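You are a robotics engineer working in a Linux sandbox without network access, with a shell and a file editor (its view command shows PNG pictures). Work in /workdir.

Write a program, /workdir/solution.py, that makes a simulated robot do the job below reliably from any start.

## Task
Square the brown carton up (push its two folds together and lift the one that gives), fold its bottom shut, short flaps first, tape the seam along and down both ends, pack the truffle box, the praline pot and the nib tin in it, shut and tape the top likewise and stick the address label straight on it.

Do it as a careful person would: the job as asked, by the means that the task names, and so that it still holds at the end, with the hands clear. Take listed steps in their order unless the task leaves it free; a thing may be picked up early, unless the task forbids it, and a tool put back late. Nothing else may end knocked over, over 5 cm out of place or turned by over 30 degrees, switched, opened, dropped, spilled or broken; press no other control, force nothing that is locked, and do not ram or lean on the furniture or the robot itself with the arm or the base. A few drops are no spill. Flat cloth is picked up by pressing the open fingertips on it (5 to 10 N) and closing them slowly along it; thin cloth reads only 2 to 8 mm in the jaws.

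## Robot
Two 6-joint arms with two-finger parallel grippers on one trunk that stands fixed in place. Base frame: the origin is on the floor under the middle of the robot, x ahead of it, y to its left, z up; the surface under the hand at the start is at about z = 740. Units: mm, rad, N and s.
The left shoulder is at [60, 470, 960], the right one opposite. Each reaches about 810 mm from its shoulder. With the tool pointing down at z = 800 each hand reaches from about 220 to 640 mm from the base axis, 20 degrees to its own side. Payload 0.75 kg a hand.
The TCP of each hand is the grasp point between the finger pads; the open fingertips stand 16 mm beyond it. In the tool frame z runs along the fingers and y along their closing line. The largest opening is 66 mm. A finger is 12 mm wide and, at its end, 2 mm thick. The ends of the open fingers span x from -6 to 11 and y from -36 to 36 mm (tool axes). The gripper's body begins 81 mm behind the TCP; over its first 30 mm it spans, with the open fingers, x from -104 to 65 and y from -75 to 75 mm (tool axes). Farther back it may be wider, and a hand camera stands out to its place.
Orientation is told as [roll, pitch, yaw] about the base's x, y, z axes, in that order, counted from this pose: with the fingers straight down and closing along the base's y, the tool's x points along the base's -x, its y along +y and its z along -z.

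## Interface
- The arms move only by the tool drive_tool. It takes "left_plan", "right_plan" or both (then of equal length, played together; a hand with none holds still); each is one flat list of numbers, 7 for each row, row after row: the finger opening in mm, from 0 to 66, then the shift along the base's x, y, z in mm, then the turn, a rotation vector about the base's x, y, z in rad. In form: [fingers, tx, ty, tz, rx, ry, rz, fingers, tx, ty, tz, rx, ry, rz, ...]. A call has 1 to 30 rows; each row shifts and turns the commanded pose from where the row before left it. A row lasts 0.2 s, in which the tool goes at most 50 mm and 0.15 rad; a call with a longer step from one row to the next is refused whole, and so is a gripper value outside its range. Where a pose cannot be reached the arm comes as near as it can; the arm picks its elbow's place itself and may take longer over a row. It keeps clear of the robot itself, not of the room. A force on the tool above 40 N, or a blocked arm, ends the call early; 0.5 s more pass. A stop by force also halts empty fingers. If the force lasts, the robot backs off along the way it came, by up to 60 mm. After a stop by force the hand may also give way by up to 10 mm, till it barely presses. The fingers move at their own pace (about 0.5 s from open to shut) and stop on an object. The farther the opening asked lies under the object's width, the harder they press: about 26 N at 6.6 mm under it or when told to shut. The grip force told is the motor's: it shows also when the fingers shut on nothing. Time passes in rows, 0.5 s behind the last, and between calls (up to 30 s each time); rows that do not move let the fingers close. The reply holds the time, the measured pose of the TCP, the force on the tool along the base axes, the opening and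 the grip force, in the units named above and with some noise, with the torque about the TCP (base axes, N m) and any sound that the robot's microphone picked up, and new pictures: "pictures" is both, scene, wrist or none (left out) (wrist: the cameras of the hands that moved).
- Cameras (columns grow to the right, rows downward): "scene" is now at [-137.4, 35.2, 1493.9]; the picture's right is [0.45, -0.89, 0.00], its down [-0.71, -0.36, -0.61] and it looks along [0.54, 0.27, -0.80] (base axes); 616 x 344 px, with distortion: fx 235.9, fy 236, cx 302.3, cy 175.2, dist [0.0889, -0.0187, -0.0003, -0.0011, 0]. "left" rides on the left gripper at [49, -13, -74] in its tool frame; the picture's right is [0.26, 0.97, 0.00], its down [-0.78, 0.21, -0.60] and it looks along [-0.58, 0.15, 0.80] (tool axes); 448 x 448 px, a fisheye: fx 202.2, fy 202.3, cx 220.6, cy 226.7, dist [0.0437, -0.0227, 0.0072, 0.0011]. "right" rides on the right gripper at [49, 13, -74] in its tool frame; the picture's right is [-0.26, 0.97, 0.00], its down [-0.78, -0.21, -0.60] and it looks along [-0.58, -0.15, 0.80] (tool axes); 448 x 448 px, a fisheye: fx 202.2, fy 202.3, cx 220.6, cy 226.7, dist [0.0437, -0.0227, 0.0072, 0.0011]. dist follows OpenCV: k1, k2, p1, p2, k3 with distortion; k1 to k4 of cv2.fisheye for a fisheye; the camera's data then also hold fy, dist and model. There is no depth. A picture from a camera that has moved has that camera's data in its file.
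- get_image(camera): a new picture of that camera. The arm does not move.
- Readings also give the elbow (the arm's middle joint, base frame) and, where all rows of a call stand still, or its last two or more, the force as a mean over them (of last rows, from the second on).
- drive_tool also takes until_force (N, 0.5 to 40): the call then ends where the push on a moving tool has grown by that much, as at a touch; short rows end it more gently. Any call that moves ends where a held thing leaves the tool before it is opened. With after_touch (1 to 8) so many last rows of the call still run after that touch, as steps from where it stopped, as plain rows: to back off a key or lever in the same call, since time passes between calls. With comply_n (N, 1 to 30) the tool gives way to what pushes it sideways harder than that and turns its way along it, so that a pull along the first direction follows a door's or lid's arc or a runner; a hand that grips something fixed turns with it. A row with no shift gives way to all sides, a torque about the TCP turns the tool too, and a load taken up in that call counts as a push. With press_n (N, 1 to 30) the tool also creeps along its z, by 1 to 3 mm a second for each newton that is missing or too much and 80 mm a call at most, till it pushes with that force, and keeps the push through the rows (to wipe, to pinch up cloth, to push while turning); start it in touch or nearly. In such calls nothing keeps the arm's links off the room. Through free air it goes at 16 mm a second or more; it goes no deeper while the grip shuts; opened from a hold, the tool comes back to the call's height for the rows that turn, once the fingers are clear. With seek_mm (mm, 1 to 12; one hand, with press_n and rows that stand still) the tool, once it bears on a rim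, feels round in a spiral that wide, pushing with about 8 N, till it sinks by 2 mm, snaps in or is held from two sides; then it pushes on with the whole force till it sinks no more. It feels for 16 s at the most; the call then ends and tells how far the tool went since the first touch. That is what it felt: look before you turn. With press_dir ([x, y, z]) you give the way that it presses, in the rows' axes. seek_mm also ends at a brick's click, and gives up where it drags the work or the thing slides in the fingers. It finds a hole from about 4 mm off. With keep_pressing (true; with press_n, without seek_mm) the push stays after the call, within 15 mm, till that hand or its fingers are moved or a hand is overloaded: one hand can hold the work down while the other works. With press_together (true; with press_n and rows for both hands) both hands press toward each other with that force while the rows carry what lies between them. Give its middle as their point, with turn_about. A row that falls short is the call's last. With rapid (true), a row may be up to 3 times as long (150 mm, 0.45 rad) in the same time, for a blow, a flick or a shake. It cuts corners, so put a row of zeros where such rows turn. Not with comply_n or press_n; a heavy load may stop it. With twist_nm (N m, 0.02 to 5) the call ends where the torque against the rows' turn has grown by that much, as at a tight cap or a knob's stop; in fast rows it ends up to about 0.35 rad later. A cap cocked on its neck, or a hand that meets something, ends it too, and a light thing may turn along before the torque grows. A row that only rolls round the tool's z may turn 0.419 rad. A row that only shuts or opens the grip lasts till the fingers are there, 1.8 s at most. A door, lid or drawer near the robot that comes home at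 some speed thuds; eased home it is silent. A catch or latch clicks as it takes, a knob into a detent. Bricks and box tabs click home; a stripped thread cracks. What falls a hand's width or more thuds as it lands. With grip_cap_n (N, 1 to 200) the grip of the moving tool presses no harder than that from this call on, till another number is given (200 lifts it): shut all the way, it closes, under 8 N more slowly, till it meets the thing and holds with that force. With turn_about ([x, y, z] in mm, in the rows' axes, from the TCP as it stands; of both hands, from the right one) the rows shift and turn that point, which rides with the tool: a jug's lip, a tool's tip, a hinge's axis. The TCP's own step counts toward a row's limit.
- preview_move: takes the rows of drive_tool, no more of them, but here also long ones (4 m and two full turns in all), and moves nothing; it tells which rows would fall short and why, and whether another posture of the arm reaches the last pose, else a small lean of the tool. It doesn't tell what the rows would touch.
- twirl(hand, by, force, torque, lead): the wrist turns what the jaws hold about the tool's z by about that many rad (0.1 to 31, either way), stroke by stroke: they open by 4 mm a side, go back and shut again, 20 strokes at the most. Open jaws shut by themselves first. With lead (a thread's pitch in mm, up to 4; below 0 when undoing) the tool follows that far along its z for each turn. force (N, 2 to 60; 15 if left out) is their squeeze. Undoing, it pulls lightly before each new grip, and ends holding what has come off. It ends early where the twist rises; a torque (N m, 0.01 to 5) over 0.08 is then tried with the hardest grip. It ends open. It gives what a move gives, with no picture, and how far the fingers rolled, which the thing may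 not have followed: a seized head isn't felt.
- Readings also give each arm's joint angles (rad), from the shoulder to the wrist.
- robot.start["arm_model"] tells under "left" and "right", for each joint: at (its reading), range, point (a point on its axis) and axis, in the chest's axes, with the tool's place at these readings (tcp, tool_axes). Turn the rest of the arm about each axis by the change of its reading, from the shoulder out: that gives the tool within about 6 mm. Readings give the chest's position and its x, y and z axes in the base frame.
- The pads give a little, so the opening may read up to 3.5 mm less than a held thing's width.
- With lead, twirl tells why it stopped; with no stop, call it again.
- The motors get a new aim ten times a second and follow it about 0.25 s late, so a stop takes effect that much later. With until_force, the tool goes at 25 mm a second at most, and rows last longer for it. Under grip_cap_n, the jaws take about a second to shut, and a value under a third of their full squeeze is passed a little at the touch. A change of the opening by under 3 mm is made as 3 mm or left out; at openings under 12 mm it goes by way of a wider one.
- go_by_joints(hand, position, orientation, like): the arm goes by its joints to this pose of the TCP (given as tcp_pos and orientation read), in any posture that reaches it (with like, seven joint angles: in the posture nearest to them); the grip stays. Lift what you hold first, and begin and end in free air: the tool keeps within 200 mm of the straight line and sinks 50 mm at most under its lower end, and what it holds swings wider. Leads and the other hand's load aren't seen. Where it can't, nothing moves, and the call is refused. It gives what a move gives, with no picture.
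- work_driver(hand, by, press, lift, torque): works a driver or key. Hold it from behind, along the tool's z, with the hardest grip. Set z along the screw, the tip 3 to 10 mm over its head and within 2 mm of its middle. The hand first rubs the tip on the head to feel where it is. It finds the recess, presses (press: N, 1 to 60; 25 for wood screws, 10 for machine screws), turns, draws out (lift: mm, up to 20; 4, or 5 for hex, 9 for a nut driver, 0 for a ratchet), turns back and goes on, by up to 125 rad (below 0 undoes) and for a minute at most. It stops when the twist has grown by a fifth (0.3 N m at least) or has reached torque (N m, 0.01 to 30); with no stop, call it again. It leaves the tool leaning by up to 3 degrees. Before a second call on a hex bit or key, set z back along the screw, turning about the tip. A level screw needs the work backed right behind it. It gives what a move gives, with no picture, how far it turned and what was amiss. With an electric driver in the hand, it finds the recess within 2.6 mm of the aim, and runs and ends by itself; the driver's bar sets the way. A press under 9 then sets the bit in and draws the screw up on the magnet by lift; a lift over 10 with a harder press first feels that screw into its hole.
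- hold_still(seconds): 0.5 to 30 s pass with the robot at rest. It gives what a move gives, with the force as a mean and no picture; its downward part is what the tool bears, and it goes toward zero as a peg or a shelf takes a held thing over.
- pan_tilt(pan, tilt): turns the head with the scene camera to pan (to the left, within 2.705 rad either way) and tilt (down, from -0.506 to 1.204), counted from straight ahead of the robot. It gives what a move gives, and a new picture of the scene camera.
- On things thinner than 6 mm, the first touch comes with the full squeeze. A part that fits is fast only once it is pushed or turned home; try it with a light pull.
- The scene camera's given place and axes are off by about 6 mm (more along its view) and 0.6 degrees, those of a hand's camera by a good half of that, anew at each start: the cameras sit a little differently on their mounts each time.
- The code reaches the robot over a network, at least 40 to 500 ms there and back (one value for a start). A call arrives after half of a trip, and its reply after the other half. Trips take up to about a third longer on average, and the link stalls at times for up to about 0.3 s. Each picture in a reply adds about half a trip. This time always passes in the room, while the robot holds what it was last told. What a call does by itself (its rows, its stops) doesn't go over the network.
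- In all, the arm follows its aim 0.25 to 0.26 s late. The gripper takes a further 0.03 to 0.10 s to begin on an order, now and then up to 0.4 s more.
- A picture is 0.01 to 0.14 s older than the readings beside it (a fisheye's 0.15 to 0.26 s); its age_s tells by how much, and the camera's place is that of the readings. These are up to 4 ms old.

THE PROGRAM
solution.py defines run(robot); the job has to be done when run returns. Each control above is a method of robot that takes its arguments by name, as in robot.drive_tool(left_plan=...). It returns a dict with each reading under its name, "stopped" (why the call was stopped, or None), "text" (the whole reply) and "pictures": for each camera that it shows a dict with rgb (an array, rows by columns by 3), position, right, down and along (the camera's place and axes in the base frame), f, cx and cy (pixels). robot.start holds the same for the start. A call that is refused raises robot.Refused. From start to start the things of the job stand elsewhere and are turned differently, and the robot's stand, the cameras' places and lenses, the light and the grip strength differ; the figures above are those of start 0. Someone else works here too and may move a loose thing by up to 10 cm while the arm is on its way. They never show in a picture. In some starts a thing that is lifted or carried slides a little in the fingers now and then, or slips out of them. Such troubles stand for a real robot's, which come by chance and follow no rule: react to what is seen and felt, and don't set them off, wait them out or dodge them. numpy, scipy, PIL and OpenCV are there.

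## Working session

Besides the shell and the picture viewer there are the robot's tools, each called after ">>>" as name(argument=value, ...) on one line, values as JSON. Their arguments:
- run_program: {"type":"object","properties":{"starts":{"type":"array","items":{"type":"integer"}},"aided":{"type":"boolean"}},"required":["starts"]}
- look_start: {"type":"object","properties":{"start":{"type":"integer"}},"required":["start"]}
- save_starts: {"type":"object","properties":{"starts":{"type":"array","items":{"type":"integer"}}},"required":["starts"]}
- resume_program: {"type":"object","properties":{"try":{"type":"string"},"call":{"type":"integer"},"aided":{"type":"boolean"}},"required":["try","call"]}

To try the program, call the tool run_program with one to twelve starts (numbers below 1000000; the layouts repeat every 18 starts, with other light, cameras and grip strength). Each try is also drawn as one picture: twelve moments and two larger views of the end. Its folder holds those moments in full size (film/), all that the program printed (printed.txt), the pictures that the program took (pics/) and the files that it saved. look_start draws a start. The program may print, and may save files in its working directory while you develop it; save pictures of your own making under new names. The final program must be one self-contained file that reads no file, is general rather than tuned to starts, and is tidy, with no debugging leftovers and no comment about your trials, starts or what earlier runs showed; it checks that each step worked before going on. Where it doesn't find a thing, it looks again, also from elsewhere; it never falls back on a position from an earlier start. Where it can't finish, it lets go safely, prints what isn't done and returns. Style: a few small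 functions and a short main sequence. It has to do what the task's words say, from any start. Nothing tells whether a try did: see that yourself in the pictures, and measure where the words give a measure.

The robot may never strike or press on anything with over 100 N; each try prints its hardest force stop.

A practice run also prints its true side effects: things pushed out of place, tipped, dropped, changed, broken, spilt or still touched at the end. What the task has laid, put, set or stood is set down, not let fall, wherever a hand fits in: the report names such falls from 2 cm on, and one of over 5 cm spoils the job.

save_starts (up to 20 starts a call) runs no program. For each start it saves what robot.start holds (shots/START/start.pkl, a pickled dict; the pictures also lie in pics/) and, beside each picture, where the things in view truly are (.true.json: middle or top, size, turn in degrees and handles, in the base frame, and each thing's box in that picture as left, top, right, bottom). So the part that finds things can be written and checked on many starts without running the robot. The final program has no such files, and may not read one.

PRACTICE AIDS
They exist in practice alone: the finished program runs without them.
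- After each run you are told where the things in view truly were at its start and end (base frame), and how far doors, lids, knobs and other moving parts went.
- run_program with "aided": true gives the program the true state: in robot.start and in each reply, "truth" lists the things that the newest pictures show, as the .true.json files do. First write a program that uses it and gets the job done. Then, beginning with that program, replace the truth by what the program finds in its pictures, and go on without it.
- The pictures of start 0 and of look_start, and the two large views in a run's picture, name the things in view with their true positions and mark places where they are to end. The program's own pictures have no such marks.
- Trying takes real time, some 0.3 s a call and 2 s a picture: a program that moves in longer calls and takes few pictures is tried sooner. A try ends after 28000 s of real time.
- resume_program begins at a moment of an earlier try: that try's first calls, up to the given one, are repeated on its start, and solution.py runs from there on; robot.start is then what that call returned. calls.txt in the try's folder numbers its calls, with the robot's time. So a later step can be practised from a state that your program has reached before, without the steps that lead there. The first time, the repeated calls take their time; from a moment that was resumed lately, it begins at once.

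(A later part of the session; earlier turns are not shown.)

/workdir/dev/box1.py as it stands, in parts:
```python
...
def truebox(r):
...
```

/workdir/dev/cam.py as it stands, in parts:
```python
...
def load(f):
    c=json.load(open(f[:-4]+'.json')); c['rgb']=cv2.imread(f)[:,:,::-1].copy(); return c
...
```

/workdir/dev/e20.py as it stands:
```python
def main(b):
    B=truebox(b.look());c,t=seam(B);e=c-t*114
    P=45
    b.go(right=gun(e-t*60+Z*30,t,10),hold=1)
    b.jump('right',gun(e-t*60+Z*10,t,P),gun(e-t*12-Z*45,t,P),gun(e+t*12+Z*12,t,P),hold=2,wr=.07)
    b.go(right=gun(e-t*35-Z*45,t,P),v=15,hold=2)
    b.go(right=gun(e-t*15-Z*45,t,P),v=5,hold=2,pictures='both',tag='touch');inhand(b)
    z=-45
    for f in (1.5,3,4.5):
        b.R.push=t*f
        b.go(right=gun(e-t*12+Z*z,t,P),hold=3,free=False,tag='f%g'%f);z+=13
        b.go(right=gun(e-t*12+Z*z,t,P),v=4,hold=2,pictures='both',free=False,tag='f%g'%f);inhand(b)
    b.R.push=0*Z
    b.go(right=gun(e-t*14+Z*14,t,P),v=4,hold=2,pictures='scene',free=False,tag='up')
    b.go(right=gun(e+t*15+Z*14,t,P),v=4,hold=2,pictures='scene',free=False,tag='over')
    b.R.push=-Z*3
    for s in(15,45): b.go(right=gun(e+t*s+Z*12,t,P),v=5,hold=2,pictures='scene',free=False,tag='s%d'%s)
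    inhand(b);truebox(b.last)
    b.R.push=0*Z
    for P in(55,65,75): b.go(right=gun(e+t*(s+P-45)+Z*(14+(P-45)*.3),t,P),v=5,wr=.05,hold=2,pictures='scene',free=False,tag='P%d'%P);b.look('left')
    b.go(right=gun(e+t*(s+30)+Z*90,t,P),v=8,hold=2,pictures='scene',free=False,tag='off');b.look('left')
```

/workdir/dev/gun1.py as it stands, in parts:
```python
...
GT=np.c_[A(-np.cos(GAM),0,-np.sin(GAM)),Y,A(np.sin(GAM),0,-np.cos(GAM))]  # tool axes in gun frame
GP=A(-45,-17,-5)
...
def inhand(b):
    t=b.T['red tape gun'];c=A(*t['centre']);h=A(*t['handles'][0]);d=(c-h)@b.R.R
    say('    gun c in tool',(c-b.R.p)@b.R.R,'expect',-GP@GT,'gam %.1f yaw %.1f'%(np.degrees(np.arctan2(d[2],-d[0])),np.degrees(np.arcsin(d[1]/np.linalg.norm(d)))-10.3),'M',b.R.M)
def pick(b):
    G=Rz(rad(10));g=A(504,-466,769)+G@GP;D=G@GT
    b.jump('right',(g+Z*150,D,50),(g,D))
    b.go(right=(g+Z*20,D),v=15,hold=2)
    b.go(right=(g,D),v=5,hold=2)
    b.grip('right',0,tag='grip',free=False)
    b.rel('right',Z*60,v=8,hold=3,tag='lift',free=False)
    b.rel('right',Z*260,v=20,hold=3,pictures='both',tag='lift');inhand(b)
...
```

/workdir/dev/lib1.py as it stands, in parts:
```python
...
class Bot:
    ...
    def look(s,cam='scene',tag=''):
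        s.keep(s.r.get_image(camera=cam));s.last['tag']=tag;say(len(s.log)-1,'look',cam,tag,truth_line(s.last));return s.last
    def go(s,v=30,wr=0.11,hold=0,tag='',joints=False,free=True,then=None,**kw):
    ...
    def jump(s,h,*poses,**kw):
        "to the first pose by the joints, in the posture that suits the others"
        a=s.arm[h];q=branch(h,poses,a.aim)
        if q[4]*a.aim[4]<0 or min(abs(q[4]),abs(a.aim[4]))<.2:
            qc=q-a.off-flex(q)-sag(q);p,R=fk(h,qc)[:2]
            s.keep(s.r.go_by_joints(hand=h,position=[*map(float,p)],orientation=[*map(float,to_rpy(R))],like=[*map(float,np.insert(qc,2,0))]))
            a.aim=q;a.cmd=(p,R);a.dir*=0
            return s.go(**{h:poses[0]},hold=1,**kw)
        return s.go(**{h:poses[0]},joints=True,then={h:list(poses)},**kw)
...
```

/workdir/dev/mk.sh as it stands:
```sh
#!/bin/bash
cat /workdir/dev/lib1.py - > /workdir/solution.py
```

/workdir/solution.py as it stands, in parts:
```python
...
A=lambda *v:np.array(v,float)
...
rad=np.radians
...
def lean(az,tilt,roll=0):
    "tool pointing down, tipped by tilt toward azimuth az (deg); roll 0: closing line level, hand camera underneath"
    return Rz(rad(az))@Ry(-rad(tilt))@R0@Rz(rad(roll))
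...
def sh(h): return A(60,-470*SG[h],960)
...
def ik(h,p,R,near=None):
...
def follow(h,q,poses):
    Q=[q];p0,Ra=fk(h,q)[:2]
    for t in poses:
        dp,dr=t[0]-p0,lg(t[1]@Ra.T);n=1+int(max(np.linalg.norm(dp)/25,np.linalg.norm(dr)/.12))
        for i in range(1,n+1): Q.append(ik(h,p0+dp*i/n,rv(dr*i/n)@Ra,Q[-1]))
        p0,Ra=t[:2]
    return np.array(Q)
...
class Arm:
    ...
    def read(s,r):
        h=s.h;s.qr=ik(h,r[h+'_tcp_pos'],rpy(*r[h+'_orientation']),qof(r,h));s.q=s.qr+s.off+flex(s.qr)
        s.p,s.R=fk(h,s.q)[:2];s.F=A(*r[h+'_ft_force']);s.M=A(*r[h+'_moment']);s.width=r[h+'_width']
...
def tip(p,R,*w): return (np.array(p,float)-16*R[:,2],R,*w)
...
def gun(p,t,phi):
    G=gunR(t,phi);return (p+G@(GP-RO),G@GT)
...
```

```bash
cd /workdir; sed -i 's/return s.go(\*\*{h:poses\[0\]},hold=1,\*\*kw)/return s.go(**{h:poses[0]},**{"hold":1,**kw})/' dev/lib1.py; cat dev/box1.py dev/gun1.py dev/e20.py | dev/mk.sh; Q=1 python3 dev/dry.py 032 0 | cut -c 1-120
```

```text
      q [ 0.91  0.92  0.76  0.71  0.87 -1.03] [ 0.38 -0.63  2.18 -0.4   0.72 -2.41]
by joints right
      q [ 0.91  0.92  0.76  0.71  0.87 -1.03] [-0.55 -0.51  2.54 -1.78 -0.86 -0.91]
      q [ 0.91  0.92  0.76  0.71  0.87 -1.03] [-0.41 -0.4   2.69 -1.46 -0.73 -1.26]
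      q [ 0.91  0.92  0.76  0.71  0.87 -1.03] [-0.29 -0.43  2.7  -1.37 -0.64 -1.27]
      q [ 0.91  0.92  0.76  0.71  0.87 -1.03] [-0.28 -0.43  2.71 -1.36 -0.63 -1.27]
      q [ 0.91  0.92  0.76  0.71  0.87 -1.03] [-0.28 -0.47  2.68 -1.45 -0.62 -1.15]
      q [ 0.91  0.92  0.76  0.71  0.87 -1.03] [-0.28 -0.47  2.68 -1.45 -0.62 -1.15]
      q [ 0.91  0.92  0.76  0.71  0.87 -1.03] [-0.28 -0.51  2.65 -1.55 -0.61 -1.04]
      q [ 0.91  0.92  0.76  0.71  0.87 -1.03] [-0.28 -0.51  2.65 -1.55 -0.61 -1.04]
      q [ 0.91  0.92  0.76  0.71  0.87 -1.03] [-0.28 -0.55  2.62 -1.64 -0.61 -0.93]
      q [ 0.91  0.92  0.76  0.71  0.87 -1.03] [-0.29 -0.59  2.57 -1.77 -0.64 -0.78]
      q [ 0.91  0.92  0.76  0.71  0.87 -1.03] [-0.1  -0.6   2.58 -1.76 -0.47 -0.7 ]
      q [ 0.91  0.92  0.76  0.71  0.87 -1.03] [-0.1  -0.6   2.59 -1.74 -0.47 -0.72]
      q [ 0.91  0.92  0.76  0.71  0.87 -1.03] [ 0.09 -0.59  2.58 -1.72 -0.3  -0.66]
      q [ 0.91  0.92  0.76  0.71  0.87 -1.03] [-0.04 -0.5   2.68 -1.2  -0.52 -1.13]
      q [ 0.91  0.92  0.76  0.71  0.87 -1.03] [-0.11 -0.32  2.77 -0.93 -0.8  -1.36]Traceback (most recent call last):
  File "/workdir/dev/dry.py", line 20, in <module>
    else: S.main(f.b)
          ~~~~~~^^^^^
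  File "/workdir/solution.py", line 237, in main
    for P in(55,65,75): b.go(right=gun(e+t*(s+P-45)+Z*(14+(P-45)*.3),t,P),v=5,wr=.05,hold=2,pictures='scene',free=False,tag='P%d'%P);b.look('left')
                        ~~~~^^^^^^^^^^^^^^^^^^^^^^^^^^^^^^^^^^^^^^^^^^^^^^^^^^^^^^^^^^^^^^^^^^^^^^^^^^^^^^^^^^^^^^^^^^^^^^^^^^^^^^^^
  File "/workdir/solution.py", line 129, in go
    if bad: raise RuntimeError('limits %s %s'%(tag,bad))
            ^^^^^^^^^^^^^^^^^^^^^^^^^^^^^^^^^^^^^^^^^^^^
RuntimeError: limits P75 {'right': array([-0.13, -0.05,  2.82, -0.77, -1.13, -1.52])}
```

```bash
cd /workdir; sed -i 's/gun(e-t\*60+Z\*30,t,10),hold=1/gun(e-t*80+Z*90,t,10),hold=1/; s/gun(e-t\*60+Z\*10,t,P)/gun(e-t*80+Z*90,t,P)/; s/for P in(55,65,75)/for P in(55,63,70)/; s/t\*(s+30)/t*(s+25)/' dev/e20.py; cat dev/box1.py dev/gun1.py dev/e20.py | dev/mk.sh; python3 dev/dry.py 032 0 | cut -c 1-120
```

```text
by joints right
ok
```

>>> resume_program(try="031_start0", call=106, aided=true)

```text
start 0: the program ran to its end; ended at 247 s after 3 calls; force stops 0; side effects: order box back bottom is still touched; order box front bottom is still touched; order gun is still touched; picture: runs/033_start0/film.png
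truly, at the start (base frame, mm): truffle box middle [578.0, 88.0, 757.0], turned 3.0 degrees; brown carton inside top [438.0, -55.0, 818.0], turned -90.0 degrees; praline pot middle [405.0, 134.0, 773.0], turned 6.0 degrees; nib tin middle [380.0, 346.0, 776.0], turned 5.0 degrees; address label middle [615.0, 200.0, 815.0], turned -90.0 degrees; brown carton left bottom flap middle [398.0, -20.0, 748.0], turned to 0.0 degrees (shut 90.0, open 0.0); brown carton front bottom flap middle [394.0, -55.0, 742.0], turned to 0.0 degrees (shut 90.0, open 0.0); brown carton back bottom flap middle [394.0, -205.0, 751.0], turned to 0.0 degrees (shut 90.0, open 0.0); brown carton left wall middle [480.0, -20.0, 748.0], turned to 2.0 degrees (shut 90.0, open 0.0); brown carton back wall middle [480.0, -205.0, 751.0], turned to 178.0 degrees (shut 90.0, open 0.0); brown carton left top flap middle [562.0, -20.0, 748.0], turned to 0.0 degrees (shut 90.0, open 0.0); brown carton front top flap middle [566.0, -55.0, 742.0], turned to 0.0 degrees (shut 90.0, open 0.0)
truly, at the end (base frame, mm): brown carton middle [318.0, -149.0, 864.0], turned -95.0 degrees; truffle box middle [578.0, 88.0, 757.0], turned 3.0 degrees; brown carton inside top [395.0, -155.0, 906.0], turned -95.0 degrees; praline pot middle [405.0, 134.0, 773.0], turned 6.0 degrees; nib tin middle [380.0, 346.0, 776.0], turned 5.0 degrees; address label middle [615.0, 200.0, 815.0], turned -90.0 degrees; brown carton left bottom flap middle [399.0, -85.0, 908.0], turned to 90.0 degrees (shut 90.0, open 0.0); brown carton front bottom flap middle [356.0, -152.0, 912.0], turned to 90.3 degrees (shut 90.0, open 0.0); brown carton back bottom flap middle [433.0, -165.0, 913.0], turned to 88.9 degrees (shut 90.0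, open 0.0); red tape gun middle [369.0, -419.0, 1136.0], turned 75.0 degrees; brown carton right bottom flap middle [390.0, -232.0, 908.0], turned to 90.1 degrees (shut 90.0, open 0.0); brown carton left wall middle [404.0, -47.0, 864.0], turned to 87.4 degrees (shut 90.0, open 0.0); brown carton right wall middle [386.0, -270.0, 864.0], turned to 87.4 degrees (shut 90.0, open 0.0); brown carton front top flap middle [320.0, -149.0, 778.0], turned to 1.7 degrees (shut 90.0, open 0.0); brown carton right top flap middle [385.0, -270.0, 782.0], turned to -0.0 degrees (shut 90.0, open 0.0); label feeder middle [641.0, 200.0, 777.0], turned -90.0 degrees
truly, parts that move: brown carton left bottom flap turns from 90 (shut) to 0 (open) degrees: 0 at the start, 0 to 90 on the way, 90 at the end; brown carton front bottom flap turns from 90 (shut) to 0 (open) degrees: 0 at the start, 0 to 90.3 on the way, 90.3 at the end; brown carton back bottom flap turns from 90 (shut) to 0 (open) degrees: 0 at the start, 0 to 89 on the way, 88.9 at the end; brown carton left wall turns from 90 (shut) to 0 (open) degrees: 2 at the start, 2 to 87.4 on the way, 87.4 at the end; brown carton back wall turns from 90 (shut) to 0 (open) degrees: 178 at the start, 178 to 178 on the way, 178 at the end; brown carton left top flap turns from 90 (shut) to 0 (open) degrees: 0 at the start, 0 to 0 on the way, 0 at the end; brown carton front top flap turns from 90 (shut) to 0 (open) degrees: 0 at the start, 0 to 1.7 on the way, 1.7 at the end; brown carton right bottom flap turns from 90 (shut) to 0 (open) degrees: 90.1 at the start, 90.1 to 90.1 on the way, 90.1 at the end
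```

```bash
cd /workdir; cat $(ls -d runs/* | tail -1)/log.txt | cut -c1-200; S=300 N=5 W=70 C=[400,-220,930] python3 dev/show.py - scene,left
```

```text
   >> taken
1 look scene  bbf=89 fbf=90 lbf=90 lw=87 rbf=90
    box [ 395. -159.  864.] a [ 0.08  1.   -0.  ] c [-0. -0. -1.] th 87 n9 e1.0
2  t246  R [ 374 -417 1183] e[-4.7  1.1  1. ] 0.8d F[ 0  1 -7] w21.8 | 
Traceback (most recent call last):
  File "solution.py", line 159, in run
    try: main(b)
         ~~~~^^^
  File "solution.py", line 222, in main
    b.jump('right',gun(e-t*80+Z*90,t,P),gun(e-t*12-Z*45,t,P),gun(e+t*12+Z*12,t,P),hold=2,wr=.07)
    ~~~~~~^^^^^^^^^^^^^^^^^^^^^^^^^^^^^^^^^^^^^^^^^^^^^^^^^^^^^^^^^^^^^^^^^^^^^^^^^^^^^^^^^^^^^^
  File "solution.py", line 150, in jump
    s.keep(s.r.go_by_joints(hand=h,position=[*map(float,p)],orientation=[*map(float,to_rpy(R))],like=[*map(float,np.insert(qc,2,0))]))
           ~~~~~~~~~~~~~~~~^^^^^^^^^^^^^^^^^^^^^^^^^^^^^^^^^^^^^^^^^^^^^^^^^^^^^^^^^^^^^^^^^^^^^^^^^^^^^^^^^^^^^^^^^^^^^^^^^^^^^^^^^^
Refused: it found no way there; nothing moved
```

View /tmp/m.png

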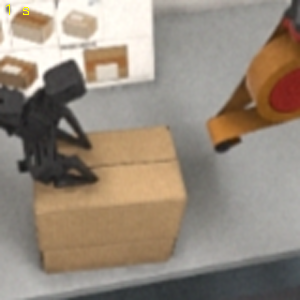

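```bash
cd /workdir; cat > /tmp/t.py <<'E'
import sys,os;os.chdir('/tmp');sys.path.insert(0,'/workdir')
from solution import *
def path(c,t,p1,p2=-45):
    e=c-t*126;f=c+t*126
    return [gun(e-t*30-Z*40,t,p1),gun(e-Z*40,t,p1),gun(e+Z*12,t,p1),gun(c-t*60+Z*12,t,10),gun(c+Z*12,t,5),gun(c+t*60+Z*12,t,-20),gun(f+Z*12,t,p2),gun(f-Z*55,t,p2),gun(f+t*30-Z*60,t,-10)]
for p1 in (20,45):
 for c in (A(410,-140,914),A(420,-180,914),A(450,-140,914),A(450,-200,914)):
  for psi in(90,105,120,135,150):
    t=A(np.cos(rad(psi)),np.sin(rad(psi)),0);P=path(c,t,p1)
    q=ik('right',*P[4]);Q=np.r_[follow('right',q,P[4::-1])[::-1],follow('right',q,P[4:])]
    d=[np.linalg.norm(p-200*R[:,2]-sh('right')) for p,R in P]
    pl,Rl=tip(c,lean(psi-180,50,0));dl=np.linalg.norm(pl-200*Rl[:,2]-sh('left'))
    print(p1,c[:2],psi,'d %.0f..%.0f'%(min(d),max(d)),'q4',Q[:,3].min().round(1),Q[:,3].max().round(1),'q5',Q[:,4].min().round(2),Q[:,4].max().round(2),'q6',Q[:,5].min().round(1),Q[:,5].max().round(1),'left %.0f'%dl)
E
python3 /tmp/t.py; cat dev/open1.py dev/stand1.py dev/fold1.py dev/tumble1.py
```

```text
20 [ 410. -140.] 90 d 277..710 q4 -1.2 0.2 q5 0.26 1.87 q6 -3.0 -1.8 left 573
20 [ 410. -140.] 105 d 333..645 q4 -1.2 1.0 q5 0.4 1.74 q6 -3.9 -2.0 left 553
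20 [ 410. -140.] 120 d 399..572 q4 -1.1 1.0 q5 0.52 1.47 q6 -4.1 -2.0 left 546
20 [ 410. -140.] 135 d 418..494 q4 -1.2 1.0 q5 0.54 1.2 q6 2.1 4.1 left 553
20 [ 410. -140.] 150 d 370..563 q4 -1.4 1.0 q5 0.37 1.28 q6 2.1 4.1 left 574
20 [ 420. -180.] 90 d 282..677 q4 -1.2 0.7 q5 0.28 1.85 q6 -3.5 -1.9 left 611
20 [ 420. -180.] 105 d 339..610 q4 -1.2 1.0 q5 0.5 1.72 q6 -4.1 -1.9 left 591
20 [ 420. -180.] 120 d 406..537 q4 -1.2 1.1 q5 0.53 1.39 q6 -4.2 -2.0 left 585
20 [ 420. -180.] 135 d 389..501 q4 -1.3 1.0 q5 0.54 1.15 q6 2.1 4.2 left 593
20 [ 420. -180.] 150 d 344..571 q4 -1.4 1.0 q5 0.33 1.36 q6 2.1 4.2 left 614
20 [ 450. -140.] 90 d 307..722 q4 -1.2 0.4 q5 0.23 1.82 q6 -3.1 -1.9 left 599
20 [ 450. -140.] 105 d 366..654 q4 -1.1 1.0 q5 0.42 1.69 q6 -3.9 -2.1 left 576
20 [ 450. -140.] 120 d 434..578 q4 -1.1 1.0 q5 0.54 1.41 q6 -4.1 -2.1 left 566
20 [ 450. -140.] 135 d 431..529 q4 -1.3 1.0 q5 0.55 1.12 q6 2.2 4.1 left 571
20 [ 450. -140.] 150 d 385..601 q4 -1.4 0.9 q5 0.33 1.41 q6 2.2 4.1 left 589
20 [ 450. -200.] 90 d 305..669 q4 -1.2 0.9 q5 0.31 1.8 q6 -3.7 -1.9 left 644
20 [ 450. -200.] 105 d 365..599 q4 -1.1 1.1 q5 0.51 1.61 q6 -4.1 -2.0 left 624
20 [ 450. -200.] 120 d 419..523 q4 -1.2 1.0 q5 0.54 1.31 q6 2.1 4.2 left 617
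20 [ 450. -200.] 135 d 384..528 q4 -1.3 1.0 q5 0.47 1.16 q6 2.1 4.1 left 624
20 [ 450. -200.] 150 d 331..599 q4 -1.5 0.9 q5 0.3 1.48 q6 2.1 4.2 left 644
45 [ 410. -140.] 90 d 227..710 q4 -1.2 1.8 q5 0.28 1.87 q6 -4.4 -1.8 left 573
45 [ 410. -140.] 105 d 322..645 q4 -1.2 1.6 q5 0.42 1.74 q6 -4.4 -2.0 left 553
45 [ 410. -140.] 120 d 412..572 q4 -1.1 1.4 q5 0.52 1.47 q6 -4.2 -2.0 left 546
45 [ 410. -140.] 135 d 418..537 q4 -1.2 1.2 q5 0.54 1.3 q6 2.2 4.1 left 553
45 [ 410. -140.] 150 d 370..627 q4 -1.4 1.1 q5 0.37 1.64 q6 2.2 4.1 left 574
45 [ 420. -180.] 90 d 246..677 q4 -1.2 1.7 q5 0.36 1.85 q6 -4.4 -1.9 left 611
45 [ 420. -180.] 105 d 342..610 q4 -1.2 1.5 q5 0.48 1.72 q6 -4.3 -1.9 left 591
45 [ 420. -180.] 120 d 406..537 q4 -1.2 1.3 q5 0.53 1.39 q6 -4.2 -2.0 left 585
45 [ 420. -180.] 135 d 389..553 q4 -1.3 1.2 q5 0.54 1.38 q6 2.2 4.2 left 593
45 [ 420. -180.] 150 d 344..638 q4 -1.4 1.1 q5 0.33 1.7 q6 2.1 4.2 left 614
45 [ 450. -140.] 90 d 263..722 q4 -1.2 1.8 q5 0.27 1.82 q6 -4.4 -1.9 left 599
45 [ 450. -140.] 105 d 360..654 q4 -1.1 1.5 q5 0.44 1.69 q6 -4.3 -2.1 left 576
45 [ 450. -140.] 120 d 441..578 q4 -1.1 1.3 q5 0.54 1.41 q6 -4.1 -2.1 left 566
45 [ 450. -140.] 135 d 431..576 q4 -1.3 1.2 q5 0.55 1.35 q6 2.3 4.1 left 571
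45 [ 450. -140.] 150 d 385..667 q4 -1.4 1.1 q5 0.33 1.63 q6 2.2 4.1 left 589
45 [ 450. -200.] 90 d 278..669 q4 -1.2 1.6 q5 0.37 1.8 q6 -4.4 -1.9 left 644
45 [ 450. -200.] 105 d 375..599 q4 -1.1 1.4 q5 0.51 1.61 q6 -4.3 -2.0 left 624
45 [ 450. -200.] 120 d 419..523 q4 -1.2 1.3 q5 0.54 1.31 q6 2.1 4.2 left 617
45 [ 450. -200.] 135 d 384..585 q4 -1.3 1.1 q5 0.47 1.47 q6 2.2 4.1 left 624
45 [ 450. -200.] 150 d 331..670 q4 -1.5 1.1 q5 0.3 1.72 q6 2.1 4.2 left 644
def flat(b):
    B=truebox(b.look());return B,B.at(*B.wall('front')[0])*A(1,1,0)+Z*744,unit(B.R[:,0]*A(1,1,0))
def opening(b,top=172):
    D=lean(0,0,0)
    b.go(right=(A(470,-180,830),D,66),left=(A(330,200,950),lean(-90,10,0),66),tag='over',joints=True)
    b.go(right=(A(470,-180,775),D),v=15,hold=2)
    b.go(right=(A(470,-180,764),D),v=4,hold=2,free=False)
    b.go(right=(A(395,-205,764),D),v=10,tag='drag',free=False,hold=2)
    b.go(right=(A(395,-205,850),D))
    B,c,u=flat(b);az=np.degrees(np.arctan2(u[1],u[0]))
    RL=lambda t:lean(az-180,t,0);RR=lean(az,26,0);lf=c+u*110;rf=c-u*260
    b.go(right=tip(rf-u*20+Z*80,RR),left=tip(lf+u*15+Z*100,RL(10)),tag='near',joints=True)
    b.go(right=tip(rf-u*17+Z*12,RR),left=tip(lf+u*13+Z*12,RL(10)),v=12,hold=2)
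    b.go(right=tip(rf-u*17+Z*4,RR),left=tip(lf+u*10+Z*2,RL(10)),v=4,hold=2)
    b.go(left=tip(lf+u*10-Z*11,RL(10)),v=4,hold=2,free=False)
    b.go(right=tip(rf+u*22+Z*4,RR),v=5,hold=2,tag='squeeze',free=False)
    arc=lambda a:(Z*np.sin(rad(a))-u*np.cos(rad(a)))*150-u*220
    b.go(right=[tip(lf+arc(a)+u*(26-a/5)-Z*3,RR) for a in(8,16,25,40,55)],v=6,pictures='scene',tag='a55',free=False,hold=2)
    for d,a,t in((0,58,12),(70,60,14),(110,75,32),(140,90,45),(150,102,52)):
        o=lf-u*d
        b.go(left=tip(o+u*4+Z*2,RL(t)),right=tip(o+arc(a)-Z*2,RR),v=6,pictures='scene',tag='a%d'%a,free=False,hold=2)
    B=truebox(b.last);o=B.at(*B.wall('front')[0])*A(1,1,0)+Z*744+u*110
    b.go(left=tip(o+u*45+Z*10,RL(50)),v=15,free=False)
    b.go(left=tip(o+u*120+Z*170,RL(30)),v=20,pictures='scene')
    b.go(left=(A(330,250,1000),lean(-60,20)),joints=True)
    b.go(right=[tip(o+arc(a)+Z*0,RR) for a in (115,125,135,139)],v=8,pictures='scene',tag='a135',free=False,hold=2);b.wait(8)
    b.go(right=[tip(o+arc(a)+Z*5,RR) for a in (130,115,100,85,75)],v=8,tag='back',free=False)
    b.rel('right',Z*40-u*40,pictures='scene',v=15);truebox(b.last)
def stand(b,B,to=(400,-170),sy=1):
    P,d,n,e=B.hinge('back',-1);d=unit(d*A(1,1,0));e=np.cross(Z,-d)
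    D=frame(-d,y=sy*Z);pitch=lambda a:rv(e*rad(a))@D
    D2=frame(-Z,y=sy*X);g=P+d*5;end=A(to[0]+77,to[1],740+76+96+5)
    way=[(P+d*100+Z*110,pitch(30),60),(P+d*104+Z*24,pitch(14)),(P+d*50+Z*14,pitch(5)),(g,D),(g+Z*80,pitch(15)),(g+Z*150+X*30,pitch(50)),(end+Z*60,D2),(end,D2)]
    b.jump('right',*way,tag='over')
    b.go(right=way[1],v=20,hold=2)
    b.go(right=way[2:4],v=10,hold=2,pictures='both',tag='in')
    b.grip('right',0,pictures='both',free=False,tag='pinch');truebox(b.last)
    for k in(4,5,6): b.go(right=way[k],v=15,wr=.08,hold=2,pictures='scene',free=False,tag='up');truebox(b.last)
    b.go(right=(end+Z*15,D2),v=10,hold=2,pictures='scene');truebox(b.last)
    b.go(right=(end,D2),v=4,hold=2,pictures='scene',free=False,tag='down');truebox(b.last)
    b.grip('right',30,free=False)
    b.rel('right',Z*110,v=15,pictures='scene',tag='off');return truebox(b.last)
def ends(B):
    return ('left','right') if B.R[1,0]>0 else ('right','left')
def sides(B):
    return ('front','back') if B.R[0,1]>0 else ('back','front')
def shorts(b,B,end):
    H=dict(zip(SG,(B.hinge(n,end) for n in ends(B))))
    def f(h,r,a,off,t): m=H[h][2];return tip(onflap(H[h],r,a,off),lean(np.degrees(np.arctan2(m[1],m[0])),t,0),50)
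    both=lambda *k:{h:f(h,*k) for h in SG}
    for h in SG: p,R,w=f(h,55,0,40,55);b.jump(h,(p+Z*50,R,w),f(h,50,90,4,50))
    b.go(**both(58,0,15,55),v=15,hold=2)
    for a,r,t in ((10,58,55),(30,58,55),(50,55,55),(70,50,52),(95,45,50),(100,45,50)):
        b.go(**both(r,a,7,t),v=6,hold=1,tag='s%d'%a)
    b.wait(2);b.look()
    b.go(**{h:[f(h,50,a,10,55) for a in(70,50,30)] for h in SG},v=10)
    b.go(left=(A(330,200,1050),lean(-70,40)),right=(b.R.p+Z*60,b.R.R),pictures='scene');return truebox(b.last)
def crease(b,B,n,end,w=26,t=4):
    P,d,m,e=B.hinge(n,end);R=frame(-Z,y=m*np.sign(m[1]))
    at=lambda w,z,gap:tip(P+m*(w/2-2-gap)+Z*z,R,w)
    b.jump('right',at(58,85,10),at(48,-25,10))
    b.go(right=at(58,50,10),v=15,hold=2)
    b.go(right=at(58,0,10),v=6,hold=1)
    b.go(right=at(58,-27,10),v=5,hold=2,tag='down')
    b.go(right=at(50,-27,2),v=5,hold=2,pictures='scene')
    for k in range(2): b.go(right=at(w,-27,0),v=4,hold=3,pictures='scene',free=False,tag='w%d'%w)
    b.wait(t)
    b.go(right=at(54,-27,6),v=5,hold=2,free=False)
    b.go(right=at(54,85,6),v=12,hold=1,pictures='scene',tag='off');return truebox(b.last)
def longs(b,B,end):
    H=dict(zip(SG,(B.hinge(n,end) for n in sides(B))))
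    def f(h,r,a,off,t=50): return tip(onflap(H[h],r,a,off),lean({'left':-58,'right':110}[h],t,0),0)
    both=lambda *k:{h:f(h,*k) for h in SG}
    for h in SG: b.jump(h,f(h,105,0,22),f(h,55,90,5))
    b.go(**both(62,0,18),v=15,hold=2)
    for a,r in ((5,62),(15,62),(25,62),(35,62),(45,62),(55,60),(65,60),(75,58),(85,55),(90,55)):
        b.go(**both(r,a,6),v=6,hold=1,tag='l%d'%a,pictures='scene')
    b.wait(6);truebox(b.look())
    b.go(**{h:[f(h,58,a,10) for a in(70,50,35)] for h in SG},v=10)
    b.go(**{h:(b.arm[h].p+Z*40-Y*90*SG[h],b.arm[h].R) for h in SG},pictures='scene',tag='off');return truebox(b.last)
def place(p,R,pt,*w): return (np.array(p,float)-R@pt,R,*w)
def extent(B,size): return abs(B.R[2])@size
def tumble(b,B,sg,psi0,to,size=A(114,79,124),beta=40,up=15,f=4,size2=None):
    "turn by sg*90 deg about the long axis (sg=+1: the near side goes up)"
    a=unit(B.R[:,0]*A(1,1,0));a*=np.sign(a[1]);c=B.p.copy();fw=np.cross(a,Z);be=rad(beta)
    def pose(h,c,t,gap,az=0):
        W=Rz(az)@rv(a*sg*t);n=a*SG[h];d=-Z*np.cos(rad(psi0))+fw*np.sin(rad(psi0))
        R=W@frame(n*np.cos(be)+d*np.sin(be),x=-n)
        return place(c+W@(-n*(114+gap)+Z*up),R,A(-4,0,16),66)
    both=lambda *k:{h:pose(h,*k) for h in SG}
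    az=np.arctan2(a[0],a[1]);to=A(*to,0)
    def mid(t,lift):
        k=t/(np.pi/2);p=c*(1-k)+to*k;p[2]=740+abs((rv(a*sg*t)@B.R)[2])@size+lift;return p,t,0,az*k
    def path(ts,lift): P=[both(*mid(rad(t),lift)) for t in ts];return {h:[p[h] for p in P] for h in SG}
    b.go(**both(c+Z*130,0,40),joints=True,tag='over',then=path(range(0,91,15),20))
    b.go(**both(c,0,20),v=20,hold=2,tag='beside')
    b.go(**both(c,0,6),v=6,hold=2)
    b.go(**both(c,0,0),v=3,hold=2,free=False)
    for k in(.5,1):
        for h in SG: b.arm[h].push=a*SG[h]*f*k
        b.go(**both(c,0,0),hold=2,free=False,pictures='scene' if k==1 else 'none',tag='squeeze')
    b.go(**path([0],20),v=6,hold=2,free=False,pictures='scene',tag='lift');truebox(b.last)
    b.go(**path([15,30,45],20),v=10,wr=.07,hold=2,free=False,pictures='scene',tag='45');truebox(b.last)
    b.go(**path([60,75,90],20),v=10,wr=.07,hold=2,free=False,pictures='scene',tag='90');truebox(b.last)
    b.go(**path([90],0),v=4,hold=2,free=False,pictures='scene',tag='down');truebox(b.last)
    for h in SG: b.arm[h].push=np.zeros(3)
    p,t,_,z=mid(np.pi/2,0)
    b.go(**both(p,t,25,z),v=6,free=False)
    b.go(**both(p+Z*130,t,45,z),v=20,pictures='scene',tag='off');return truebox(b.last)
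```

```bash
cd /workdir
cat > /tmp/t.py <<'E'
import json,glob,numpy as np
for s in range(18):
    T={}
    for f in glob.glob('/workdir/shots/%d/**/*.true.json'%s,recursive=True):
        d=json.load(open(f));d=d if isinstance(d,list) else d.get('things',d)
        for t in d: T[t['name']]=t
    t=T.get('red tape gun')
    if t:
        c=np.array(t['centre']);u=np.array([np.cos(np.radians(t['yaw'])),np.sin(np.radians(t['yaw'])),0]);w=c-u*170
        print(s,c,t['yaw'],t.get('handles'),'arm az %.0f'%np.degrees(np.arctan2(w[1]+470,w[0]-60)))
    else: print(s,'-')
E
python3 /tmp/t.py
sed -i 's/^GAM=.*/GAM=rad(36)/; s/^GT=.*/GT=np.c_[A(np.cos(GAM),0,np.sin(GAM)),-Y,A(np.sin(GAM),0,-np.cos(GAM))]/; s/^GP=.*/GP=A(-42,-17,-5)/; s/np.arctan2(d\[2\],-d\[0\])/np.arctan2(d[2],d[0])/; s/np.arcsin(d\[1\]/np.arcsin(-d[1]/' dev/gun1.py
cat > dev/e21.py <<'E'
def main(b):
    B=truebox(b.look());pick(b)
    t=A(-.5,.866,0)
    b.go(right=gun(A(480,-350,1000),t,20),joints=True,wr=.08,hold=2,pictures='both');inhand(b)
E
cat dev/box1.py dev/gun1.py dev/e21.py | dev/mk.sh; Q=1 python3 dev/dry.py 029 0 | cut -c 1-120
```

```text
0 -
1 -
2 -
3 -
4 -
5 -
6 -
7 -
8 -
9 -
10 -
11 -
12 -
13 -
14 [ 481. -527.  769.] 8.0 [[391.0, -558.0, 769.0]] arm az -18
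15 -
16 -
17 -
      q [ 1.13  0.36  1.5  -0.22  0.45  0.29] [-0.14 -0.01  2.25  0.55  0.35  2.36]
      q [ 1.13  0.36  1.5  -0.22  0.45  0.29] [-0.14 -0.01  2.25  0.55  0.35  2.36]
      q [ 1.13  0.36  1.5  -0.22  0.45  0.29] [-0.14  0.37  2.33  2.3   0.25  0.57]
      q [ 1.13  0.36  1.5  -0.22  0.45  0.29] [-0.14  0.45  2.32  2.46  0.29  0.4 ]
      q [ 1.13  0.36  1.5  -0.22  0.45  0.29] [-0.14  0.45  2.32  2.46  0.29  0.4 ]
      q [ 1.13  0.36  1.5  -0.22  0.45  0.29] [-0.14  0.24  2.33  1.72  0.18  1.16]
      q [ 1.13  0.36  1.5  -0.22  0.45  0.29] [-0.14 -0.22  1.86  0.23  0.91  2.74]
      q [ 1.13  0.36  1.5  -0.22  0.45  0.29] [-0.21  0.    1.53  0.88  1.11 -0.76]
      q [ 1.13  0.36  1.5  -0.22  0.45  0.29] [-0.21  0.    1.53  0.88  1.11 -0.76]
ok
```

>>> resume_program(try="028_start0", call=89, aided=true)

```text
start 0: the program ran to its end; ended at 240 s after 10 calls; force stops 0; side effects: order gun is still touched; picture: runs/034_start0/film.png
truly, at the start (base frame, mm): truffle box middle [578.0, 88.0, 757.0], turned 3.0 degrees; brown carton inside top [438.0, -55.0, 818.0], turned -90.0 degrees; praline pot middle [405.0, 134.0, 773.0], turned 6.0 degrees; nib tin middle [380.0, 346.0, 776.0], turned 5.0 degrees; address label middle [615.0, 200.0, 815.0], turned -90.0 degrees; brown carton left bottom flap middle [398.0, -20.0, 748.0], turned to 0.0 degrees (shut 90.0, open 0.0); brown carton front bottom flap middle [394.0, -55.0, 742.0], turned to 0.0 degrees (shut 90.0, open 0.0); brown carton back bottom flap middle [394.0, -205.0, 751.0], turned to 0.0 degrees (shut 90.0, open 0.0); brown carton left wall middle [480.0, -20.0, 748.0], turned to 2.0 degrees (shut 90.0, open 0.0); brown carton back wall middle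 [480.0, -205.0, 751.0], turned to 178.0 degrees (shut 90.0, open 0.0); brown carton left top flap middle [562.0, -20.0, 748.0], turned to 0.0 degrees (shut 90.0, open 0.0); brown carton front top flap middle [566.0, -55.0, 742.0], turned to 0.0 degrees (shut 90.0, open 0.0)
truly, at the end (base frame, mm): brown carton middle [318.0, -149.0, 864.0], turned -95.0 degrees; truffle box middle [578.0, 88.0, 757.0], turned 3.0 degrees; praline pot middle [405.0, 134.0, 773.0], turned 6.0 degrees; nib tin middle [380.0, 346.0, 776.0], turned 5.0 degrees; address label middle [615.0, 200.0, 815.0], turned -90.0 degrees; red tape gun middle [535.0, -418.0, 1112.0], turned 82.0 degrees; brown carton front bottom flap middle [349.0, -152.0, 935.0], turned to 52.4 degrees (shut 90.0, open 0.0); brown carton left bottom flap middle [399.0, -85.0, 909.0], turned to 88.8 degrees (shut 90.0, open 0.0); brown carton back bottom flap middle [441.0, -166.0, 935.0], turned to 52.6 degrees (shut 90.0, open 0.0); brown carton right bottom flap middle [390.0, -232.0, 909.0], turned to 88.8 degrees (shut 90.0, open 0.0); brown carton back wall middle [471.0, -168.0, 864.0], turned to 92.6 degrees (shut 90.0, open 0.0); brown carton front top flap middle [320.0, -149.0, 778.0], turned to 1.8 degrees (shut 90.0, open 0.0)
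truly, parts that move: brown carton left bottom flap turns from 90 (shut) to 0 (open) degrees: 0 at the start, 0 to 88.8 on the way, 88.8 at the end; brown carton front bottom flap turns from 90 (shut) to 0 (open) degrees: 0 at the start, 0 to 52.4 on the way, 52.4 at the end; brown carton back bottom flap turns from 90 (shut) to 0 (open) degrees: 0 at the start, 0 to 52.6 on the way, 52.6 at the end; brown carton left wall turns from 90 (shut) to 0 (open) degrees: 2 at the start, 2 to 2 on the way, 2 at the end; brown carton back wall turns from 90 (shut) to 0 (open) degrees: 178 at the start, 92.6 to 178 on the way, 92.6 at the end; brown carton left top flap turns from 90 (shut) to 0 (open) degrees: 0 at the start, 0 to 0 on the way, 0 at the end; brown carton front top flap turns from 90 (shut) to 0 (open) degrees: 0 at the start, 0 to 1.8 on the way, 1.8 at the end; brown carton right bottom flap turns from 90 (shut) to 0 (open) degrees: 88.8 at the start, 88.8 to 88.8 on the way, 88.8 at the end
```

```bash
cd /workdir; cat $(ls -d runs/* | tail -1)/log.txt | cut -c1-200; S=400 N=4 W=90 C=[450,-400,1050] python3 dev/show.py - scene,right
```

```text
   >> taken
1 look scene  bbf=53 fbf=52 lbf=89 rbf=89
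    box [ 394. -159.  864.] a [ 0.08  1.   -0.  ] c [-0. -0. -1.] th 87 n7 e0.6
3  t217  R [ 465 -491  921] e[-0.5 -0.9  7.3] 1.4d F[ 5 -2 -1] w50.4 | 
4  t220  R [ 463 -492  778] e[-2.9 -1.5 -5.9] 0.4d F[-1  1  3] w50.4 | 
5  t222  R [ 465 -491  762] e[-0.9 -1.4 -1.6] 0.6d F[-3  0  4] w50.4 | 
6 grip t223  R [ 466 -492  763] e[ 0.9 -1.7 -1.5] 0.4d F[-2 -1  2] w21.8 | 
7 lift t226  R [ 464 -490  822] e[-1.6  0.4 -2.2] 0.9d F[ 4 -1 -8] w21.8 | 
8 lift t230  R [ 465 -491 1086] e[-0.6 -1.4  2.5] 0.8d F[ 4 -1 -8] w21.8 | bbf=53 fbf=52 lbf=89 rbf=89
    gun c in tool [ 32.02 -25.3   29.35] expect [ 36.92 -17.    20.64] gam 51.0 yaw -0.3 M [-0.08  0.11 -0.04]
10  t240  R [ 531 -427 1158] e[-0.4  2.6 -2.7] 1.1d F[-6  2 -6] w21.8 | bbf=53 fbf=52 lbf=89 rbf=89
    gun c in tool [ 31.55 -10.06  33.49] expect [ 36.92 -17.    20.64] gam 51.8 yaw 1.0 M [-0.14  0.08 -0.03]
```

View /tmp/m.png

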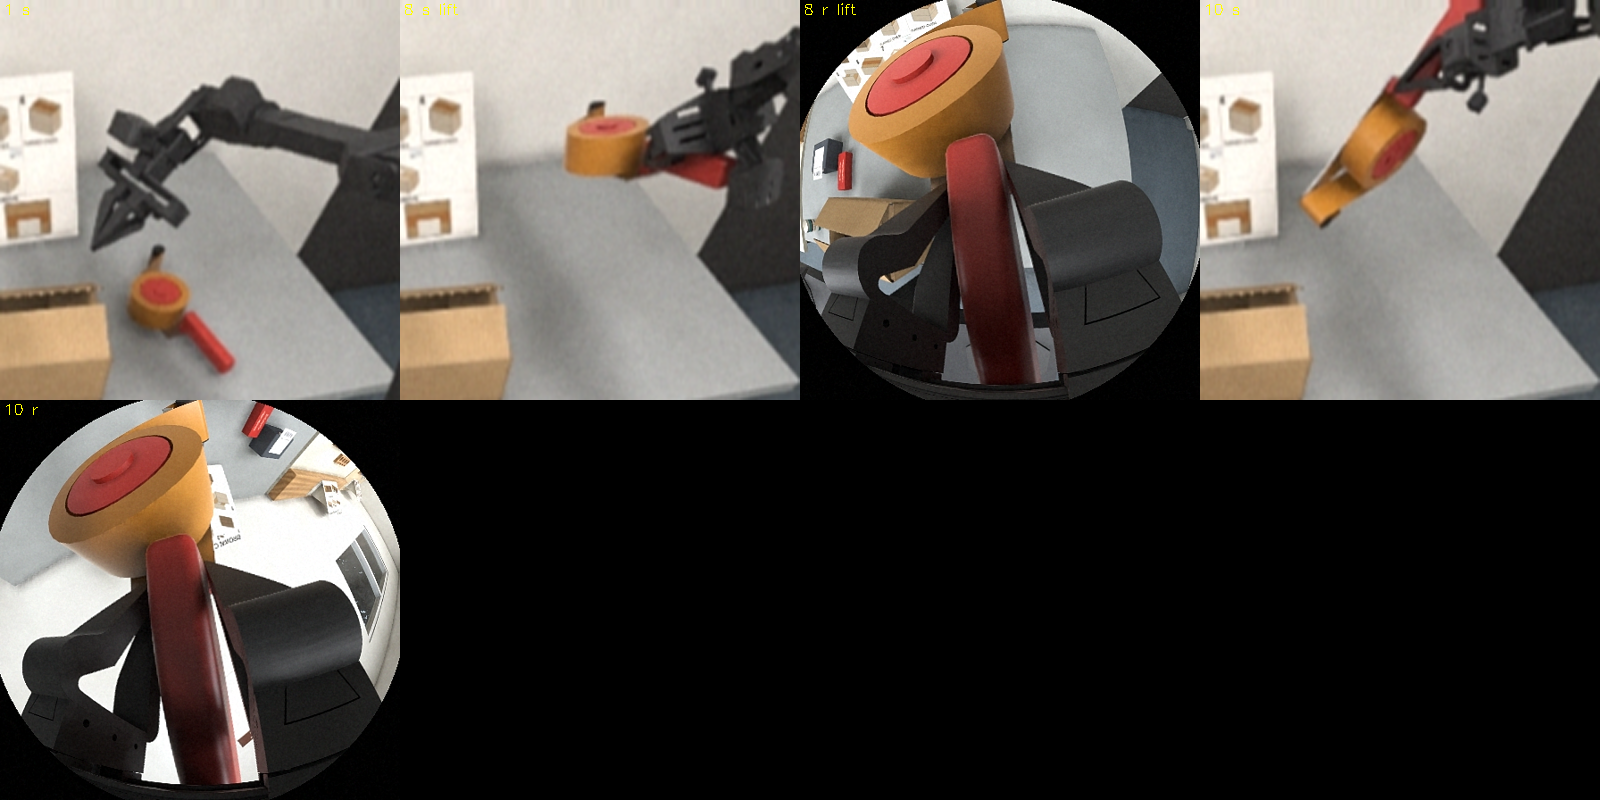

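```bash
cd /workdir
python3 - <<'E'
import re
s=open('/workdir/dev/gun1.py').read()
s=s.replace('GAM=rad(36)\n','grasp=lambda g:np.c_[A(np.cos(g),0,np.sin(g)),-Y,A(np.sin(g),0,-np.cos(g))]\n')
s=re.sub(r'GT=.*','GT=grasp(rad(51.5))',s,1).replace('GP=A(-42,-17,-5)','GP=A(-44.4,-17,-5.3)').replace('g=A(504,-466,769)+G@GP;D=G@GT','g=A(504,-466,769)+G@A(-42,-17,-4);D=G@grasp(rad(44))')
open('/workdir/dev/gun1.py','w').write(s)
E
cat dev/box1.py dev/gun1.py dev/e21.py | dev/mk.sh; sed -i 's/for p1 in (20,45)/for p1 in (45,)/; s/for c in .*/for c in (A(410,-140,914),A(420,-180,914),A(450,-140,914),A(400,-100,914)):/' /tmp/t.py
cat > /tmp/t.py <<'E'
import sys,os;os.chdir('/tmp');sys.path.insert(0,'/workdir')
from solution import *
def path(c,t,p1,p2=-45):
    e=c-t*126;f=c+t*126
    return [gun(e-t*30-Z*40,t,p1),gun(e-Z*40,t,p1),gun(e+Z*12,t,p1),gun(c-t*60+Z*12,t,10),gun(c+Z*12,t,5),gun(c+t*60+Z*12,t,-20),gun(f+Z*12,t,p2),gun(f-Z*55,t,p2),gun(f+t*10-Z*60,t,-10)]
for p1 in (30,):
 for c in (A(410,-140,914),A(420,-180,914),A(450,-140,914),A(400,-100,914)):
  for psi in(105,120,135,150,165):
    t=A(np.cos(rad(psi)),np.sin(rad(psi)),0);P=path(c,t,p1)
    q=ik('right',*P[4]);Q=np.r_[follow('right',q,P[4::-1])[::-1],follow('right',q,P[4:])]
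    d=[np.linalg.norm(p-200*R[:,2]-sh('right')) for p,R in P]
    pl,Rl=tip(c,lean(psi-180,50,0));dl=np.linalg.norm(pl-200*Rl[:,2]-sh('left'))
    print(p1,c[:2],psi,'d %.0f..%.0f'%(min(d),max(d)),'q4',Q[:,3].min().round(1),Q[:,3].max().round(1),'q5',Q[:,4].min().round(2),Q[:,4].max().round(2),'q6',Q[:,5].min().round(1),Q[:,5].max().round(1),'left %.0f'%dl,'wrist',(P[7][0]-200*P[7][1][:,2]).round())
E
python3 /tmp/t.py
```

```text
30 [ 410. -140.] 105 d 374..688 q4 -1.1 0.9 q5 0.81 1.95 q6 -0.7 0.9 left 553 wrist [ 206.  162. 1125.]
30 [ 410. -140.] 120 d 454..619 q4 -1.0 0.9 q5 0.89 1.83 q6 -0.8 0.8 left 546 wrist [ 135.   98. 1125.]
30 [ 410. -140.] 135 d 457..554 q4 -1.0 0.8 q5 0.86 1.47 q6 -0.7 0.7 left 553 wrist [  82.   19. 1125.]
30 [ 410. -140.] 150 d 417..632 q4 -1.1 0.8 q5 0.7 1.79 q6 -0.7 0.7 left 574 wrist [  52.  -71. 1125.]
30 [ 410. -140.] 165 d 346..702 q4 -1.2 0.9 q5 0.59 1.88 q6 -0.9 0.7 left 605 wrist [  47. -166. 1125.]
30 [ 420. -180.] 105 d 386..654 q4 -1.1 0.9 q5 0.84 1.93 q6 -0.8 0.9 left 591 wrist [ 216.  122. 1125.]
30 [ 420. -180.] 120 d 454..583 q4 -1.0 0.9 q5 0.9 1.68 q6 -0.8 0.8 left 585 wrist [ 145.   58. 1125.]
30 [ 420. -180.] 135 d 430..564 q4 -1.0 0.8 q5 0.8 1.49 q6 -0.8 0.8 left 593 wrist [  92.  -21. 1125.]
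30 [ 420. -180.] 150 d 392..639 q4 -1.1 0.9 q5 0.67 1.83 q6 -0.8 0.8 left 614 wrist [  62. -111. 1125.]
30 [ 420. -180.] 165 d 311..706 q4 -1.2 0.9 q5 0.56 1.92 q6 -1.0 0.7 left 646 wrist [  57. -206. 1125.]
30 [ 450. -140.] 105 d 409..698 q4 -1.0 0.9 q5 0.83 1.9 q6 -0.7 0.8 left 576 wrist [ 246.  162. 1125.]
30 [ 450. -140.] 120 d 489..625 q4 -1.0 0.8 q5 0.93 1.78 q6 -0.7 0.7 left 566 wrist [ 175.   98. 1125.]
30 [ 450. -140.] 135 d 472..591 q4 -1.0 0.8 q5 0.84 1.53 q6 -0.7 0.7 left 571 wrist [ 122.   19. 1125.]
30 [ 450. -140.] 150 d 433..670 q4 -1.1 0.8 q5 0.69 1.77 q6 -0.7 0.7 left 589 wrist [  92.  -71. 1125.]
30 [ 450. -140.] 165 d 347..740 q4 -1.2 0.9 q5 0.55 1.88 q6 -0.9 0.7 left 619 wrist [  87. -166. 1125.]
30 [ 400. -100.] 105 d 366..723 q4 -1.1 0.9 q5 0.72 1.96 q6 -0.6 0.9 left 515 wrist [ 196.  202. 1125.]
30 [ 400. -100.] 120 d 445..654 q4 -1.0 0.9 q5 0.89 1.84 q6 -0.7 0.8 left 507 wrist [ 125.  138. 1125.]
30 [ 400. -100.] 135 d 486..578 q4 -1.0 0.8 q5 0.92 1.56 q6 -0.7 0.7 left 513 wrist [  72.   59. 1125.]
30 [ 400. -100.] 150 d 444..627 q4 -1.1 0.8 q5 0.75 1.74 q6 -0.6 0.7 left 534 wrist [  42.  -31. 1125.]
30 [ 400. -100.] 165 d 382..701 q4 -1.2 0.9 q5 0.63 1.83 q6 -0.8 0.7 left 565 wrist [  37. -126. 1125.]<stdin>:4: DeprecationWarning: 'count' is passed as positional argument
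```

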